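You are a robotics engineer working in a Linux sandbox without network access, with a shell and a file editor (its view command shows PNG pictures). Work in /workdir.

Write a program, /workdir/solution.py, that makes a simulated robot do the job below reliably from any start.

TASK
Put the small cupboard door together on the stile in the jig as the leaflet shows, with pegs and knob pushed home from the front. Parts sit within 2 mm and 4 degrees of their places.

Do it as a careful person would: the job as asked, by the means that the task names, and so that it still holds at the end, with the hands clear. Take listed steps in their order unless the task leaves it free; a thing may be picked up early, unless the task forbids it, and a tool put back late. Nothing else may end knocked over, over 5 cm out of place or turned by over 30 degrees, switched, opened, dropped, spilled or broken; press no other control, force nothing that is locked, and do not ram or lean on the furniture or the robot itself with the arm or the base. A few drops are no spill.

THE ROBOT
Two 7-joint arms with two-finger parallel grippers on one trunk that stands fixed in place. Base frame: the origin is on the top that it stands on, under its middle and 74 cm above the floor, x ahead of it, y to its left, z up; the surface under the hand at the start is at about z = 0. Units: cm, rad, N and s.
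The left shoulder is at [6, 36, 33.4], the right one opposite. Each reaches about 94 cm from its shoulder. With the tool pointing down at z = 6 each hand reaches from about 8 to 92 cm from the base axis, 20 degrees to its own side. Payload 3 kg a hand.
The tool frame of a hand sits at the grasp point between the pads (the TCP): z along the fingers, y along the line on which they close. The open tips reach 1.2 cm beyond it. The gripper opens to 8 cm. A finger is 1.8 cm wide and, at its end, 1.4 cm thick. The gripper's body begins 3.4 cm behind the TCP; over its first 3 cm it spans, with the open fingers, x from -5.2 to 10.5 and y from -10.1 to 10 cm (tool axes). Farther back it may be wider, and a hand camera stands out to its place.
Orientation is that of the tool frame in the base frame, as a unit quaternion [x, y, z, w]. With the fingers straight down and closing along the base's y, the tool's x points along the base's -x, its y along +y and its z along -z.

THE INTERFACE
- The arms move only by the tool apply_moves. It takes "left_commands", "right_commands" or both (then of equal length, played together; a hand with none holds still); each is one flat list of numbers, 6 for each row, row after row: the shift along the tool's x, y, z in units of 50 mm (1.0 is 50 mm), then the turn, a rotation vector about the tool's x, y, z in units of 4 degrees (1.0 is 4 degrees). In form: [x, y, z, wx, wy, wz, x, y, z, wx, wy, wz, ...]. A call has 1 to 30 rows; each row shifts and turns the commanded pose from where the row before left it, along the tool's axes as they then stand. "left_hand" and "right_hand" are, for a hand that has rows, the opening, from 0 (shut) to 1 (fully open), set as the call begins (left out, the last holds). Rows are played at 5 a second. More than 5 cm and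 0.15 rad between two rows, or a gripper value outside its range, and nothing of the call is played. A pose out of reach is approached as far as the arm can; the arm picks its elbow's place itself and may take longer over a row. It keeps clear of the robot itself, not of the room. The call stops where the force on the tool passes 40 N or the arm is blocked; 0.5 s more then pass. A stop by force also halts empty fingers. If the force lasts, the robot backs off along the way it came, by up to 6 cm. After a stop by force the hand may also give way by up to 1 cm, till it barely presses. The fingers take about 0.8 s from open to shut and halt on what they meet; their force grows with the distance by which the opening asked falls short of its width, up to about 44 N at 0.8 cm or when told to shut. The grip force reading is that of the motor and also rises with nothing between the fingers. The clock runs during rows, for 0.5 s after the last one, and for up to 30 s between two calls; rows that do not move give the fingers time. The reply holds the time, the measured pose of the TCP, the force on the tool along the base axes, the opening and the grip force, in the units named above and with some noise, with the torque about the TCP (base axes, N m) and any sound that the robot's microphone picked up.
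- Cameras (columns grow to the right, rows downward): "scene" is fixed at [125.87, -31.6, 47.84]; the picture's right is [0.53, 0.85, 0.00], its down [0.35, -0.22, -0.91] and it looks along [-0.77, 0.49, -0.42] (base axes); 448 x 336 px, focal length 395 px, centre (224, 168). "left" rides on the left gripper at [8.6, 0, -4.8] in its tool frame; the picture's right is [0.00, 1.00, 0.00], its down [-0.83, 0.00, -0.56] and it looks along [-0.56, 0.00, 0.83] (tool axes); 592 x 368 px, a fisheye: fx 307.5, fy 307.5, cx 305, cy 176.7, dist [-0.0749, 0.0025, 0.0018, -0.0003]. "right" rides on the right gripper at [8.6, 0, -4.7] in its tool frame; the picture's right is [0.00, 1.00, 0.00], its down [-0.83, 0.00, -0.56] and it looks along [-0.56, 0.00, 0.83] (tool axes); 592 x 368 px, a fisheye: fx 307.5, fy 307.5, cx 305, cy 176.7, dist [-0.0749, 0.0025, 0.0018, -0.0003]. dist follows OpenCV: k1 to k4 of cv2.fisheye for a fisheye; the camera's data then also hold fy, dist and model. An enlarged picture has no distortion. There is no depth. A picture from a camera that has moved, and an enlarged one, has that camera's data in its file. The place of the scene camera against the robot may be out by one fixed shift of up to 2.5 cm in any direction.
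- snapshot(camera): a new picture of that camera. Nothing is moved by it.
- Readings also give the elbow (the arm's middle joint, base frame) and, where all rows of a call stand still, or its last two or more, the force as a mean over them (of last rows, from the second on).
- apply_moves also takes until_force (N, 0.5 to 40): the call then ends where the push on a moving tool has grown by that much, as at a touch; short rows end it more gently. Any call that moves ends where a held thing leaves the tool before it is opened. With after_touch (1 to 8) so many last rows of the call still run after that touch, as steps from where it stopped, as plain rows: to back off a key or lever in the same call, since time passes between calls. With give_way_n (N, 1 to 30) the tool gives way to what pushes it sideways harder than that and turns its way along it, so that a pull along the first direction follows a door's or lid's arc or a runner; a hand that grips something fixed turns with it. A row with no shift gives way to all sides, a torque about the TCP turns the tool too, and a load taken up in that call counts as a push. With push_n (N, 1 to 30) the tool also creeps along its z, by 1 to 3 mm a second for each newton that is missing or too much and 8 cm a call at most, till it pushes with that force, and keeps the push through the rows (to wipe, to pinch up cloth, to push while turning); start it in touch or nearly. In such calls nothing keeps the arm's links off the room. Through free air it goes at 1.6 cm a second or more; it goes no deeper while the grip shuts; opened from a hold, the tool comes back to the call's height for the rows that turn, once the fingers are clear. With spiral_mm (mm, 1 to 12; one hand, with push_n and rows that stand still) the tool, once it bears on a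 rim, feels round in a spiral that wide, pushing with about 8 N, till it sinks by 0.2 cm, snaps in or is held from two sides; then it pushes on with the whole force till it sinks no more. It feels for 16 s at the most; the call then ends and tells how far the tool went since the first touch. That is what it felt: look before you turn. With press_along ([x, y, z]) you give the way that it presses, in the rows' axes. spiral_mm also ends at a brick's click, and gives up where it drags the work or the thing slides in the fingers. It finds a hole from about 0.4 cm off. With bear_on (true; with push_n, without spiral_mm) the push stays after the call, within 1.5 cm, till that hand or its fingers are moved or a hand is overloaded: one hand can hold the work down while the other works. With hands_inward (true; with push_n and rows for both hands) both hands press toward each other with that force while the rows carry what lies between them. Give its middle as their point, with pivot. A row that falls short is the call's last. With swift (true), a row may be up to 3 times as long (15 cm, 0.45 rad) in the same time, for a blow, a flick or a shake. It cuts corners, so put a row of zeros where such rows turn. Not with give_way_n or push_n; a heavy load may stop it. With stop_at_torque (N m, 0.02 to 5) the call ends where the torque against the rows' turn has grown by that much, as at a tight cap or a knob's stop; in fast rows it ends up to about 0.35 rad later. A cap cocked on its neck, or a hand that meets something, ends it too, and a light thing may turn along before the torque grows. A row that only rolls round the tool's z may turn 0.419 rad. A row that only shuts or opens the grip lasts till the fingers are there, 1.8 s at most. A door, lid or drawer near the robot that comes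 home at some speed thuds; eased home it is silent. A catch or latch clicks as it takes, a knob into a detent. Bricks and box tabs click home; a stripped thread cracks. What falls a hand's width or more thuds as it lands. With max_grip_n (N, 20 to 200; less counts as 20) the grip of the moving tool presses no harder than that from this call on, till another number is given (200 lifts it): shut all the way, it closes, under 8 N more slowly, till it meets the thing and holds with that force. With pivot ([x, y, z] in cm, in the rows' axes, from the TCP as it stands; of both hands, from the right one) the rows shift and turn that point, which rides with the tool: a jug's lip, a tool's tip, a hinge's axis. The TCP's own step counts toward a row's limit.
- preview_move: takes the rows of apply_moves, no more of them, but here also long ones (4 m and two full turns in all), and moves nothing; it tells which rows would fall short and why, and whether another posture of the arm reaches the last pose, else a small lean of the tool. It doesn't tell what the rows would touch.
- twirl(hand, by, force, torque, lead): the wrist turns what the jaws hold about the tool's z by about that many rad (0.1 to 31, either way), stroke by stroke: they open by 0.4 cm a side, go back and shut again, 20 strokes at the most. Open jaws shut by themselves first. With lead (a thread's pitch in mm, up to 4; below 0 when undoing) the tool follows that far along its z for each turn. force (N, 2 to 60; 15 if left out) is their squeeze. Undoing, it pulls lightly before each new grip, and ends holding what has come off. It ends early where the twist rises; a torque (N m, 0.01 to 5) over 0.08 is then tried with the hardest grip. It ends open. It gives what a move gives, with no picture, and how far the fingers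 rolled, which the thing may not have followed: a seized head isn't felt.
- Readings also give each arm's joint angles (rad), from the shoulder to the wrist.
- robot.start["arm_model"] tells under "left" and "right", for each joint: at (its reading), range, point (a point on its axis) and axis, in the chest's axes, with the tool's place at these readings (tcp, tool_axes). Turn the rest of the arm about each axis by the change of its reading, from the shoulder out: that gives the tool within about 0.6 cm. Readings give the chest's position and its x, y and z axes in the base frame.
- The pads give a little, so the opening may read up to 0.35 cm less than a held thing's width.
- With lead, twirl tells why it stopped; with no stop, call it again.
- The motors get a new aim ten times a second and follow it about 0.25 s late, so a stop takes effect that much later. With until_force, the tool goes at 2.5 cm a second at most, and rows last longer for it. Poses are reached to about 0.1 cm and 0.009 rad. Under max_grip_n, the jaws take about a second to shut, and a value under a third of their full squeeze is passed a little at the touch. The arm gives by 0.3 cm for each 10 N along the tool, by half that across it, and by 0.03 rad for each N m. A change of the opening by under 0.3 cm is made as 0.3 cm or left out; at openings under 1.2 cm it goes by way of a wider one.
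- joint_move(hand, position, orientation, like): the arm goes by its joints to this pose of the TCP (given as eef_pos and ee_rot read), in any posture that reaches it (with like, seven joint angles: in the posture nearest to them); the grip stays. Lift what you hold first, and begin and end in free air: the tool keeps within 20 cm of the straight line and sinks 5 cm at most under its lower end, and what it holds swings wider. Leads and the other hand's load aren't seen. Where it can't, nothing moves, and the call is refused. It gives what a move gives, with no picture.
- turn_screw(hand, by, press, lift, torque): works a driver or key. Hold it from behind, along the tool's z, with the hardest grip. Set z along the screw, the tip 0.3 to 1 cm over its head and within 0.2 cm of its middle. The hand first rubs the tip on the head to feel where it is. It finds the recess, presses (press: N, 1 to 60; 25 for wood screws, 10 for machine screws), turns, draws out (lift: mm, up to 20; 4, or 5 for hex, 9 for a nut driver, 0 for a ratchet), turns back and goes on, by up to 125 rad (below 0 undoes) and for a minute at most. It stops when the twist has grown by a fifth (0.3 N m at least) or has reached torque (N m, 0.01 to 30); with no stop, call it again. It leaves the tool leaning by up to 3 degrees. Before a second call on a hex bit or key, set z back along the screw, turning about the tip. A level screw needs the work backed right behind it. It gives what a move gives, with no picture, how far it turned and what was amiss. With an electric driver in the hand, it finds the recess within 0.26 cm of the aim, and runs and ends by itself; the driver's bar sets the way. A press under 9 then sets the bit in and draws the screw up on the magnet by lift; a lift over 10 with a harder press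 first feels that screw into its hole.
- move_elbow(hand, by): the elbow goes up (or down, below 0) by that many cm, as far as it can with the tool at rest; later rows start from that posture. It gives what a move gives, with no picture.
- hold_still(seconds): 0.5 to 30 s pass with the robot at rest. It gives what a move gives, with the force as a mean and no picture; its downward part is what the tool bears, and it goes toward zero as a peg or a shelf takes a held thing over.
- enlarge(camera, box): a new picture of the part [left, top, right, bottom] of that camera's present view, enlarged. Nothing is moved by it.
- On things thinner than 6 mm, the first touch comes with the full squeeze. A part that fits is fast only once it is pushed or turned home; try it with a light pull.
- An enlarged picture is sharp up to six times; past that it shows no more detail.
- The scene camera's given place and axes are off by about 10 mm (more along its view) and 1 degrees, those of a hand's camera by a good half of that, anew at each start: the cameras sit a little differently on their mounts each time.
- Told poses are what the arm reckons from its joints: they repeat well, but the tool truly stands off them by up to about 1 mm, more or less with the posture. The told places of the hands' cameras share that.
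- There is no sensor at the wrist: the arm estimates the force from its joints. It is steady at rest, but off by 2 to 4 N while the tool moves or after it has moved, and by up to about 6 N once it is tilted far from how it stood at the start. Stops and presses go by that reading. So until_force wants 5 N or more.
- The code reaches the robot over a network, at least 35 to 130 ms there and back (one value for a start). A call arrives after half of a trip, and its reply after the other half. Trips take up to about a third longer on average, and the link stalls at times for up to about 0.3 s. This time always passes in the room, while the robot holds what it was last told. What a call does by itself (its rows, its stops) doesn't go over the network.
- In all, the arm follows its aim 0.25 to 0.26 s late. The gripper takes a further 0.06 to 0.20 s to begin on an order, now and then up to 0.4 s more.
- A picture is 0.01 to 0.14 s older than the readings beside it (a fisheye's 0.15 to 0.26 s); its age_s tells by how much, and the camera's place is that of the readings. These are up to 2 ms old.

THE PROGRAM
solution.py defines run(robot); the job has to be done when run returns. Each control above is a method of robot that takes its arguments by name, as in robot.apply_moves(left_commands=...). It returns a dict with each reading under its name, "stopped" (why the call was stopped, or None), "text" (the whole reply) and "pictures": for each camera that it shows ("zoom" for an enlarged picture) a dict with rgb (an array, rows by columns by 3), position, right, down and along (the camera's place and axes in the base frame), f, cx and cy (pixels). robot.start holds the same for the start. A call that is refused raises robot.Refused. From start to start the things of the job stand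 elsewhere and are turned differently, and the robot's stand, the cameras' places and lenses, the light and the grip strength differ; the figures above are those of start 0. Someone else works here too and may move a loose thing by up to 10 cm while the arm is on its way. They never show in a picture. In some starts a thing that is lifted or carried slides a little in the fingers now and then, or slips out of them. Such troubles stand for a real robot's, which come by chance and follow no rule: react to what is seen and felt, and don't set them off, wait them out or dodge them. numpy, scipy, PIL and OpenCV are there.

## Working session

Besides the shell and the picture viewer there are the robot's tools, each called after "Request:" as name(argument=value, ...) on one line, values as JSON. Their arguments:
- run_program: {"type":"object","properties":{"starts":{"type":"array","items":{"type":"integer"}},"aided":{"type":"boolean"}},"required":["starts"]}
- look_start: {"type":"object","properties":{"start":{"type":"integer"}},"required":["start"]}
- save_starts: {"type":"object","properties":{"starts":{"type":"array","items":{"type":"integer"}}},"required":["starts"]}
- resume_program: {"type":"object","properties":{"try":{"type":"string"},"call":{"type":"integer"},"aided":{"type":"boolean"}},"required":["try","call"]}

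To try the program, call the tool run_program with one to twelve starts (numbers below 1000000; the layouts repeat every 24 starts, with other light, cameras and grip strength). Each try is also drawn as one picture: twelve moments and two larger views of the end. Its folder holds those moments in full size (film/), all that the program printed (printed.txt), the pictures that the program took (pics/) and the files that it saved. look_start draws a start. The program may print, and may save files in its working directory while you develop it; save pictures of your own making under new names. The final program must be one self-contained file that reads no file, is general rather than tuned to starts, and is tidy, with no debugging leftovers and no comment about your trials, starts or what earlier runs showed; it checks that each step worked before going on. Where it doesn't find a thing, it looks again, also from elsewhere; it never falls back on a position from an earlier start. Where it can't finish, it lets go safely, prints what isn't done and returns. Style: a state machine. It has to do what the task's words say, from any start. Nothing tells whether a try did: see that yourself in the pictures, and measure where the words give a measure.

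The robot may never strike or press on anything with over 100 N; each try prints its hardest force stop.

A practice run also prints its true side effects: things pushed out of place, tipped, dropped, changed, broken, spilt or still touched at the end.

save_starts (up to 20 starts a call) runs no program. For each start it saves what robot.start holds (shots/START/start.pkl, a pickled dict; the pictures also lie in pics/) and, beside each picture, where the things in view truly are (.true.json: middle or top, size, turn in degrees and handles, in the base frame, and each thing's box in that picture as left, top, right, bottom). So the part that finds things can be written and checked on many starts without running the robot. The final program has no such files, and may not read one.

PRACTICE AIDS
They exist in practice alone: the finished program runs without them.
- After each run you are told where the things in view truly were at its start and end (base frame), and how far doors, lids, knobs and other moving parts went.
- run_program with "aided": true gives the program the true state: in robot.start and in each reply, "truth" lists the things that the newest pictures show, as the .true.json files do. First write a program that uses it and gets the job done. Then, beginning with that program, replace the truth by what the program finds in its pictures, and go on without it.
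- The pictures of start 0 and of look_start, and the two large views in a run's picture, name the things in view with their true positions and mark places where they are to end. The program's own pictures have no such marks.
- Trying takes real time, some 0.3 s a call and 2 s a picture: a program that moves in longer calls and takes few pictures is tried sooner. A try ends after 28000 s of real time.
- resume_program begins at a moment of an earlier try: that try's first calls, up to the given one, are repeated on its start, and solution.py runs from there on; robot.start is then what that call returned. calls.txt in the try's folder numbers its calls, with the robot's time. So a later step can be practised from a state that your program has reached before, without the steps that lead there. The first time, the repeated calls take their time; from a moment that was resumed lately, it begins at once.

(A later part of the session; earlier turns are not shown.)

```bash
cd /workdir; ls; ls src dev; wc -l src/*; cat dev/build.sh
```

```text
__pycache__
dev
pics
runs
shots
solution.py
src
start0
dev:
build.sh
cache.pkl
lib.py
m.png
m2.png
mini.py
mont.py
pfit.py
pics.py
rec.py
s0.png
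show.py
t1.py
t10.py
t11.py
t12.py
t13.py
t2.py
t3.py
t4.py
t5.py
t6.py
t7.py
t8.py
t9.py
truth.py
x_survey.py

src:
a_geom.py
b_shapes.py
c_models.py
d_vision.py
e_robot.py
f_find.py
g_grips.py
  154 src/a_geom.py
  207 src/b_shapes.py
  112 src/c_models.py
  215 src/d_vision.py
  287 src/e_robot.py
  193 src/f_find.py
  182 src/g_grips.py
 1350 total
#!/bin/sh
# usage: build.sh [extra files appended before the recorder]; "final" builds without the recorder
cd /workdir
if [ "$1" = final ]; then cat src/*.py > solution.py; else cat src/*.py "$@" dev/rec.py > solution.py; fi
python3 -m py_compile solution.py && wc -l solution.py
```

```bash
cd /workdir; cat src/a_geom.py src/b_shapes.py src/c_models.py
```

```text
import collections
import functools
import itertools
import math

import cv2
import numpy as np
from scipy import ndimage
from scipy.sparse.csgraph import dijkstra
from scipy.spatial.transform import Rotation

# ----------------------------------------------------------------------------
# Geometry helpers (cm, rad; poses are 4 x 4 matrices)
# ----------------------------------------------------------------------------
X, Y, Z = np.eye(3)
DEG = math.pi / 180
inv = np.linalg.inv
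norm = np.linalg.norm


def pose(rot=None, pos=(0, 0, 0)):
    m = np.eye(4)
    if rot is not None:
        m[:3, :3] = rot
    m[:3, 3] = pos
    return m


def shift(x=0.0, y=0.0, z=0.0):
    return pose(None, (x, y, z))


def turn(axis, angle):
    return pose(Rotation.from_rotvec(np.asarray(axis, float) * angle).as_matrix())


def twist(v):
    """Pose from three shifts and a rotation vector, or poses from rows of them."""
    v = np.array(v, float)
    m = np.tile(np.eye(4), v.shape[:-1] + (1, 1))
    m[..., :3, :3], m[..., :3, 3] = Rotation.from_rotvec(v[..., 3:]).as_matrix(), v[..., :3]
    return m


def rotvec(m):
    return Rotation.from_matrix(m[..., :3, :3]).as_rotvec()


def untwist(m):
    return np.concatenate([m[:3, 3], rotvec(m)])


def moved(m, by):
    out = m.copy()
    out[:3, 3] += by
    return out


def carry(m, points):
    return np.asarray(points, float) @ m[:3, :3].T + m[:3, 3]


def unit(v):
    v = np.asarray(v, float)
    return v / np.maximum(norm(v, axis=-1, keepdims=True), 1e-12)


def grid(*axes):
    return np.array(list(itertools.product(*axes)), float)


CORNERS = grid((-1, 1), (-1, 1), (-1, 1))


def frame(z, y, pos):
    """Pose with the given z axis and a y axis as near to y as may be."""
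    z = unit(z)
    y = unit(y - z * np.dot(y, z))
    return pose(np.column_stack([np.cross(y, z), y, z]), pos)


def apart(a, b):
    d = untwist(inv(a) @ b)
    return norm(d[:3]), norm(d[3:])


def between(a, b, s):
    rot = a[:3, :3] @ Rotation.from_rotvec(s * rotvec(inv(a) @ b)).as_matrix()
    return pose(rot, a[:3, 3] + s * (b[:3, 3] - a[:3, 3]))


class Chain:
    """Kinematics of one arm, for many postures at once."""

    def __init__(self, model, chest):
        self.at = np.array(model["at"])
        self.low, self.high = np.array(model["range"]).T
        self.points = carry(chest, model["point"])
        self.axes = unit(np.array(model["axis"]) @ chest[:3, :3].T)
        rot = Rotation.from_matrix(np.array(model["tool_axes"]).T).as_matrix()
        self.tool = chest @ pose(rot, model["tcp"])
        self.skew = np.array([np.cross(np.eye(3), a) for a in self.axes])

    def links(self, q):
        """How each link has moved from the model's posture: (n, 7, 4, 4)."""
        d = np.atleast_2d(q) - self.at
        out = np.zeros((len(d), 7, 4, 4))
        out[:, :, 3, 3] = 1
        rot = (np.eye(3) + np.sin(d)[..., None, None] * self.skew
               + (1 - np.cos(d))[..., None, None] * (self.skew @ self.skew))
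        out[:, :, :3, :3] = rot
        out[:, :, :3, 3] = self.points - np.einsum("njab,jb->nja", rot, self.points)
        for j in range(1, 7):
            out[:, j] = out[:, j - 1] @ out[:, j]
        return out

    def forward(self, q):
        return self.links(q)[:, 6] @ self.tool

    def jacobian(self, q):
        links = self.links(q)
        tool = links[:, 6] @ self.tool
        axes = np.einsum("njab,jb->nja", links[..., :3, :3], self.axes)
        points = np.einsum("njab,jb->nja", links[..., :3, :3], self.points) + links[..., :3, 3]
        slide = np.cross(axes, tool[:, None, :3, 3] - points) / 30
        return tool, np.concatenate([slide, axes], axis=2).transpose(0, 2, 1)

    def solve(self, goals, seeds, steps=40, centre=0.0):
        """Postures for the goals from the seeds, and which of them arrived."""
        q = np.array(seeds, float).reshape(-1, 7)
        goals = np.broadcast_to(goals, (len(q), 4, 4))
        low, high = self.low + 0.04, self.high - 0.04
        for step in range(steps + 1):
            tool, jac = self.jacobian(q)
            err = np.concatenate([(goals[:, :3, 3] - tool[:, :3, 3]) / 30,
                                  rotvec(goals[:, :3, :3] @ tool[:, :3, :3].transpose(0, 2, 1))], axis=1)
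            size = norm(err, axis=1)
            if step == steps or (size.max() < 2e-4 and not centre):
                break
            free = np.clip(np.minimum(q - low, high - q) / 0.15, 0.05, 1)
            weighted = jac * free[:, None, :]
            square = weighted @ jac.transpose(0, 2, 1) + (1e-4 + 0.05 * size ** 2)[:, None, None] * np.eye(6)
            wish = np.zeros_like(q)
            if centre and step < steps - 6:
                wish = centre * (np.exp((self.low - q) / 0.35) - np.exp((q - self.high) / 0.35))
                err = err - np.einsum("nab,nb->na", jac, wish)
            dq = wish + np.einsum("nab,na->nb", weighted, np.linalg.solve(square, err[..., None])[..., 0])
            dq *= np.minimum(1, 0.6 / np.maximum(np.abs(dq).max(axis=1), 1e-9))[:, None]
            q = np.clip(q + dq, low, high)
        return q, size < 2e-3

    def room(self, q):
        """Distance of the nearest joint from its limit."""
        return np.minimum(q - self.low, self.high - q).min(axis=-1)


# ----------------------------------------------------------------------------
# Shapes: boxes (for hiding and for clearance) and edges (for fitting)
# ----------------------------------------------------------------------------
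class Boxes:
    """A set of oriented boxes."""

    def __init__(self, poses=(), halves=()):
        self.poses = np.array(poses, float).reshape(-1, 4, 4)
        self.halves = np.array(halves, float).reshape(-1, 3)

    @staticmethod
    def span(x, y, z):
        low, high = np.sort(np.array([x, y, z], float), axis=1).T
        return Boxes([shift(*(low + high) / 2)], [(high - low) / 2])

    def __add__(self, other):
        return Boxes(np.concatenate([self.poses, other.poses]), np.concatenate([self.halves, other.halves]))

    def __len__(self):
        return len(self.halves)

    def at(self, m):
        return Boxes(m @ self.poses, self.halves)

    def grown(self, by):
        return Boxes(self.poses, np.maximum(self.halves + by, 0.01))

    def only(self, which):
        return Boxes(self.poses[which], self.halves[which])

    def local(self, points):
        """The points in each box's frame: (boxes, points, 3)."""
        return (points[None] - self.poses[:, None, :3, 3]) @ self.poses[:, :3, :3]

    def distances(self, points):
        """Signed distance of each point from each box: (boxes, points)."""
        d = np.abs(self.local(points)) - self.halves[:, None]
        return norm(np.maximum(d, 0), axis=2) + np.minimum(d.max(axis=2), 0)

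    def hide(self, eye, points):
        """Which of the points lie behind a box, seen from the eye."""
        hidden = np.zeros(len(points), bool)
        for m, half in zip(self.poses, self.halves):
            start = (eye - m[:3, 3]) @ m[:3, :3]
            way = (points - eye) @ m[:3, :3]
            way[np.abs(way) < 1e-9] = 1e-9
            middle, width = -start / way, half / np.abs(way)
            enter, leave = (middle - width).max(axis=1), (middle + width).min(axis=1)
            hidden |= (enter < leave) & (enter < 1) & (leave > 0)
        return hidden

    def gaps(self, places, others):
        """For each place of this set, a lower bound of its distance from the other boxes."""
        mine = places[:, None] @ self.poses[None]
        best = np.full(len(places), 5.0)
        if not len(others) or not len(self) or not len(places):
            return best
        near = others.distances(mine[..., :3, 3].reshape(-1, 3)).reshape(len(others), len(places), -1)
        o, n, k = np.nonzero(near - norm(self.halves, axis=1) < 3)
        back = others.poses[o, :3, :3].transpose(0, 2, 1)
        rot = back @ mine[n, k, :3, :3]
        t = np.einsum("nab,nb->na", back, mine[n, k, :3, 3] - others.poses[o, :3, 3])
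        a, b, size = others.halves[o], self.halves[k], np.abs(rot)
        gap = np.maximum((np.abs(t) - a - np.einsum("nab,nb->na", size, b)).max(axis=1),
                         (np.abs(np.einsum("nab,na->nb", rot, t)) - b
                          - np.einsum("nab,na->nb", size, a)).max(axis=1))
        for i, j in itertools.product(range(3), range(3)):
            i1, i2, j1, j2 = (i + 1) % 3, (i + 2) % 3, (j + 1) % 3, (j + 2) % 3
            length = np.hypot(rot[:, i1, j], rot[:, i2, j])
            across = (np.abs(t[:, i2] * rot[:, i1, j] - t[:, i1] * rot[:, i2, j])
                      - a[:, i1] * size[:, i2, j] - a[:, i2] * size[:, i1, j]
                      - b[:, j1] * size[:, i, j2] - b[:, j2] * size[:, i, j1])
            gap = np.where(length > 0.05, np.maximum(gap, across / np.maximum(length, 0.05)), gap)
        np.minimum.at(best, n, gap)
        return best


class Shape:
    """The boxes that fill a thing, and its edges.

    An edge is its two ends, the normals of its two faces and, where the thing stands out
    by its colour, the way toward the warmer side.
    """

    def __init__(self):
        self.boxes = Boxes()
        self.edges = np.zeros((0, 5, 3))
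        self.smooth = np.zeros(0, bool)

    def edge(self, a, b, one, two, smooth=False, warm=(0, 0, 0)):
        self.edges = np.concatenate([self.edges, [[a, b, unit(one), unit(two), unit(warm)]]])
        self.smooth = np.append(self.smooth, smooth)

    def place(self, m):
        self.boxes = self.boxes.at(m)
        self.edges = self.edges @ m[:3, :3].T
        self.edges[:, :2] += m[:3, 3]

    def block(self, x, y, z, skip=None, tone=0):
        """A box with its twelve edges, less those round the face whose normal is skip."""
        box = Boxes.span(x, y, z)
        self.boxes += box
        middle, half = box.poses[0, :3, 3], box.halves[0]
        for k, s, t in itertools.product(range(3), (-1, 1), (-1, 1)):
            along, one, two = np.eye(3)[k], s * np.eye(3)[(k + 1) % 3], t * np.eye(3)[(k + 2) % 3]
            if skip is None or max(one @ skip, two @ skip) < 0.5:
                self.edge(middle + (one + two - along) * half, middle + (one + two + along) * half,
                          one, two, warm=-tone * (one + two))

    def mark(self, corners, normal):
        """The closed outline of an opening in a face."""
        for a, b in zip(corners, np.roll(corners, -1, axis=0)):
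            self.edge(a, b, normal, normal)

    def hole(self, middle, normal, radius):
        one = unit(np.cross(normal, X))
        angles = np.arange(20)[:, None] * math.pi / 10
        ring = np.cos(angles) * one + np.sin(angles) * np.cross(normal, one)
        self.mark(np.array(middle) + 1.008 * radius * ring, normal)

    def loft(self, rings, smooth=False, ends=(True, True), tone=0):
        """The skin over rings of corners that follow one another along an axis."""
        rings = np.array(rings, float)
        axis = unit(rings[-1].mean(axis=0) - rings[0].mean(axis=0))
        after = np.roll(rings, -1, axis=1)
        faces = unit(np.cross(after[:-1] - rings[:-1], rings[1:] - rings[:-1]))
        outward = rings[0, 0] + after[0, 0] + rings[1, 0] + after[1, 0] - 2 * (rings[0] + rings[1]).mean(axis=0)
        faces *= np.sign(faces[0, 0] @ outward)
        count = rings.shape[1]
        for r, k in itertools.product(range(len(rings)), range(count)):
            first, last = r == 0, r == len(rings) - 1
            if not last:
                one, two = faces[r, k - 1], faces[r, k]
                self.edge(rings[r, k], rings[r + 1, k], one, two, smooth, -tone * (one + two))
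            if (ends[0] or not first) and (ends[1] or not last):
                one, two = -axis if first else faces[r - 1, k], axis if last else faces[r, k]
                self.edge(rings[r, k], after[r, k], one, two, warm=-tone * (one + two))

    @functools.lru_cache
    def probes(self, depth, count):
        """Points that lie so deep under the skin (outside, if below 0), the most spread out first."""
        rng = np.random.default_rng(0)
        corners = np.concatenate([carry(m, CORNERS * h) for m, h in zip(self.boxes.poses, self.boxes.halves)])
        cloud = rng.uniform(corners.min(axis=0) - 1, corners.max(axis=0) + 1, (30000, 3))
        cloud = cloud[np.abs(self.boxes.distances(cloud).min(axis=0) + depth) < 0.06]
        far, chosen = norm(cloud - cloud.mean(axis=0), axis=1) + 100, []
        for _ in range(count):
            chosen.append(cloud[far.argmax()])
            far = np.minimum(far, norm(cloud - chosen[-1], axis=1))
        return np.array(chosen)

    def turned(self, profile):
        """A lathe-turned thing along y, from pairs of y and radius."""
        angles = np.arange(36) * math.pi / 18
        self.loft([np.column_stack([r * np.cos(angles), np.full(36, y), r * np.sin(angles)])
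                   for y, r in profile], smooth=True, tone=1)
        for (y0, r0), (y1, r1) in zip(profile, profile[1:]):
            if abs(y1 - y0) > 0.1:
                r = min(r0, r1)
                for k in range(4):
                    slab = Boxes.span((-0.92 * r, 0.92 * r), (y0, y1), (-0.38 * r, 0.38 * r))
                    self.boxes += slab.at(turn(Y, k * math.pi / 4))


def oblong(x, y, z):
    return np.array([[x[0], y[0], z], [x[1], y[0], z], [x[1], y[1], z], [x[0], y[1], z]], float)


def both(half, middle=0.0):
    return middle - half, middle + half


class Body:
    """A shape at a pose in the base frame, or riding on another body."""

    def __init__(self, kind, shape, place, base=None):
        self.kind, self.shape, self.base, self.place = kind, shape, base, place

    @property
    def pose(self):
        return self.place if self.base is None else self.base.pose @ self.place

    @pose.setter
    def pose(self, m):
        self.place = m if self.base is None else inv(self.base.pose) @ m

    def ride(self, base):
        m = self.pose
        self.base = base
        self.pose = m

    def lineage(self):
        return [self] + (self.base.lineage() if self.base else [])

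    @property
    def boxes(self):
        return self.shape.boxes.at(self.pose)

    @property
    def middle(self):
        return self.pose[:3, 3]


def boxes_of(bodies):
    return sum((b.boxes for b in bodies), Boxes())


# ----------------------------------------------------------------------------
# The things of the job. Board frame: x along the stiles, y from the door's
# front to its back, z up from the table.
# ----------------------------------------------------------------------------
DECK = 1.4                                   # top of the board
HINGE_AT = shift(0, 5, 6)                    # the hinge stile in the board frame
JOINTS = (-10.0, 0.0, 10.0)                  # mortises along a stile
SOCKETS = [(-25.0, y) for y in (-10.0, -1.0, 8.0)]
SOCKET_TOP = 4.0
PANEL_RACKS = [(25.0, 4.0), (25.0, 11.5)]
PEG_CRADLES = [(x, -11.5) for x in (18.5, 23.0, 27.5, 32.0)]
KNOB_CRADLE = (25.0, -4.5)
CRADLE_TOP = 3.2
SHANK = 1.9
LEAFLET_SLOPE = shift(0, 0, 0.15) @ turn(X, 60.5 * DEG)


def stile_shape(holes, foot=-1.6):
    """Mortises toward +z."""
    s = Shape()
    s.block(both(13), both(1), (foot, 1.6), tone=1)
    side = [(-11.03, 0.425), (-8.97, 0.425), (-8.97, 0.33), (-1.03, 0.33), (-1.03, 0.425)]
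    side += [(-x, y) for x, y in side[::-1]]
    s.mark([(x, y, 1.6) for x, y in side] + [(x, -y, 1.6) for x, y in side[::-1]], Z)
    for x, face in itertools.product(holes, (-1, 1)):
        s.hole((x, face, 0.4), face * Y, 0.33)
    return s


def rail_shape():
    """Length along z, width along x. An end rail has its one groove toward +x."""
    s = Shape()
    s.block(both(1.6), both(1), both(4.5), tone=1)
    for end in (-1, 1):
        s.boxes += Boxes.span(both(1), both(0.4), (4.4 * end, 6.9 * end))
        s.loft([oblong(both(1), both(0.4), 4.5 * end), oblong(both(1), both(0.4), 6.7 * end),
                oblong(both(0.88), both(0.28), 6.9 * end)], ends=(False, True), tone=1)
        for face in (-1, 1):
            s.hole((0, 0.4 * face, 5.7 * end), face * Y, 0.33)
    return s


def panel_shape():
    """Height along z, width along x, a raised field on both faces."""
    s = Shape()
    s.block(both(3.92), both(0.29), both(5.05), tone=1)
    s.boxes += Boxes.span(both(2.3), both(0.65), both(3.4))
    return s


def pin_shape(head):
    """The shank along +y from the shoulder at the origin."""
    s = Shape()
    s.turned(head + [(0, 0.31), (SHANK - 0.2, 0.31), (SHANK, 0.17)])
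    return s


def board_shape():
    s = Shape()
    s.boxes += Boxes.span(both(35), both(17), (0, DECK))
    for a, b in zip(oblong(both(35), both(17), DECK), np.roll(oblong(both(35), both(17), DECK), -1, axis=0)):
        s.edge(a, b, Z, Z, warm=np.cross(b - a, Z))
    s.block(both(14), (2.8, 7.2), (DECK, 5.2), skip=-Z)
    s.block(both(14), (6.03, 7.2), (5.2, 7.2), skip=-Z)
    for x, y in SOCKETS:
        s.block(both(2.4, x), both(1.6, y), (DECK, SOCKET_TOP), skip=-Z)
        s.mark(oblong(both(1.05, x), both(0.44, y), SOCKET_TOP), Z)
    for (x, y), side in itertools.product(PANEL_RACKS, (-1, 1)):
        s.block((x + 3.03 * side, x + 4.83 * side), both(1.1, y), (DECK, 3.9), skip=-Z)
    for (x, y), side in itertools.product(PEG_CRADLES + [KNOB_CRADLE], (-1, 1)):
        s.block((x + 0.33 * side, x + 0.8 * side), (y + 0.4, y + 1.7), (DECK, CRADLE_TOP), skip=-Z)
    for x, y in PEG_CRADLES:
        s.boxes += Boxes.span(both(0.25, x), (y - 0.9, y - 0.3), (DECK, 2.55))
    s.boxes += Boxes.span(both(0.25, KNOB_CRADLE[0]), both(0.3, KNOB_CRADLE[1] - 1.65), (DECK, 2.1))
    return s


def leaflet_shape():
    """The sheet rises from its front edge, at the origin, toward +y."""
    s = Shape()
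    s.mark(oblong(both(21), (0, 29.7), 0), Z)
    s.boxes += Boxes.span(both(21), (0, 30.3), (-0.5, 0))
    s.place(LEAFLET_SLOPE)
    for y in (3, 7, 11, 15):
        s.boxes += Boxes.span(both(21), (y, 19.3), (0, 1.7 * y))
    return s


BOARD, LEAFLET = board_shape(), leaflet_shape()
HINGE_STILE, KNOB_STILE = stile_shape(JOINTS[::2], foot=-0.8), stile_shape(JOINTS)
RAIL, PANEL = rail_shape(), panel_shape()
PEG = pin_shape([(-1.2, 0.44), (-0.92, 0.65), (0, 0.65)])
KNOB = pin_shape([(-2.4, 0.6), (-2.0, 1.1), (-1.3, 1.1), (-0.7, 0.55), (-0.2, 0.8), (0, 0.8)])

# The hand in its tool frame: body, flange, wrist knob, counter box, camera and its stalk.
HAND = (Boxes.span(both(2.1), (-10.2, 10.2), (-11, -3.4)) + Boxes.span(both(3.1), both(6), (-11.5, -7))
        + Boxes.span(both(4.2), both(4.2), (-17, -11.3)) + Boxes.span((-5.2, -2), both(1.8), (-8.5, -4.5))
        + Boxes.span((0, 9), both(2.4), (-16, -11.5)).at(turn(Z, 225 * DEG))
        + Boxes.span(both(1.6), both(1.6), both(1.4)).at(shift(9.6, 0, -7) @ turn(Y, -34 * DEG))
        + Boxes.span((2, 9), both(0.6), (-10, -7)))
CAMERA_MOUNT = frame(np.array([-0.562, 0, 0.827]), np.array([-0.827, 0, -0.562]), (8.6, 0, -4.75))


def fingers(gap):
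    boxes = Boxes()
    for side in (-1, 1):
        boxes += Boxes.span(both(0.9), (side * gap / 2, side * (gap / 2 + 1.4)), (-1.0, 1.2))
        boxes += Boxes.span(both(1.0), (side * (gap / 2 + 0.6), side * (gap / 2 + 2.0)), (-1.9, -0.9))
        boxes += Boxes.span(both(1.1), (side * (gap / 2 + 1.1), side * (gap / 2 + 2.65)), (-3.5, -1.9))
    return boxes
```

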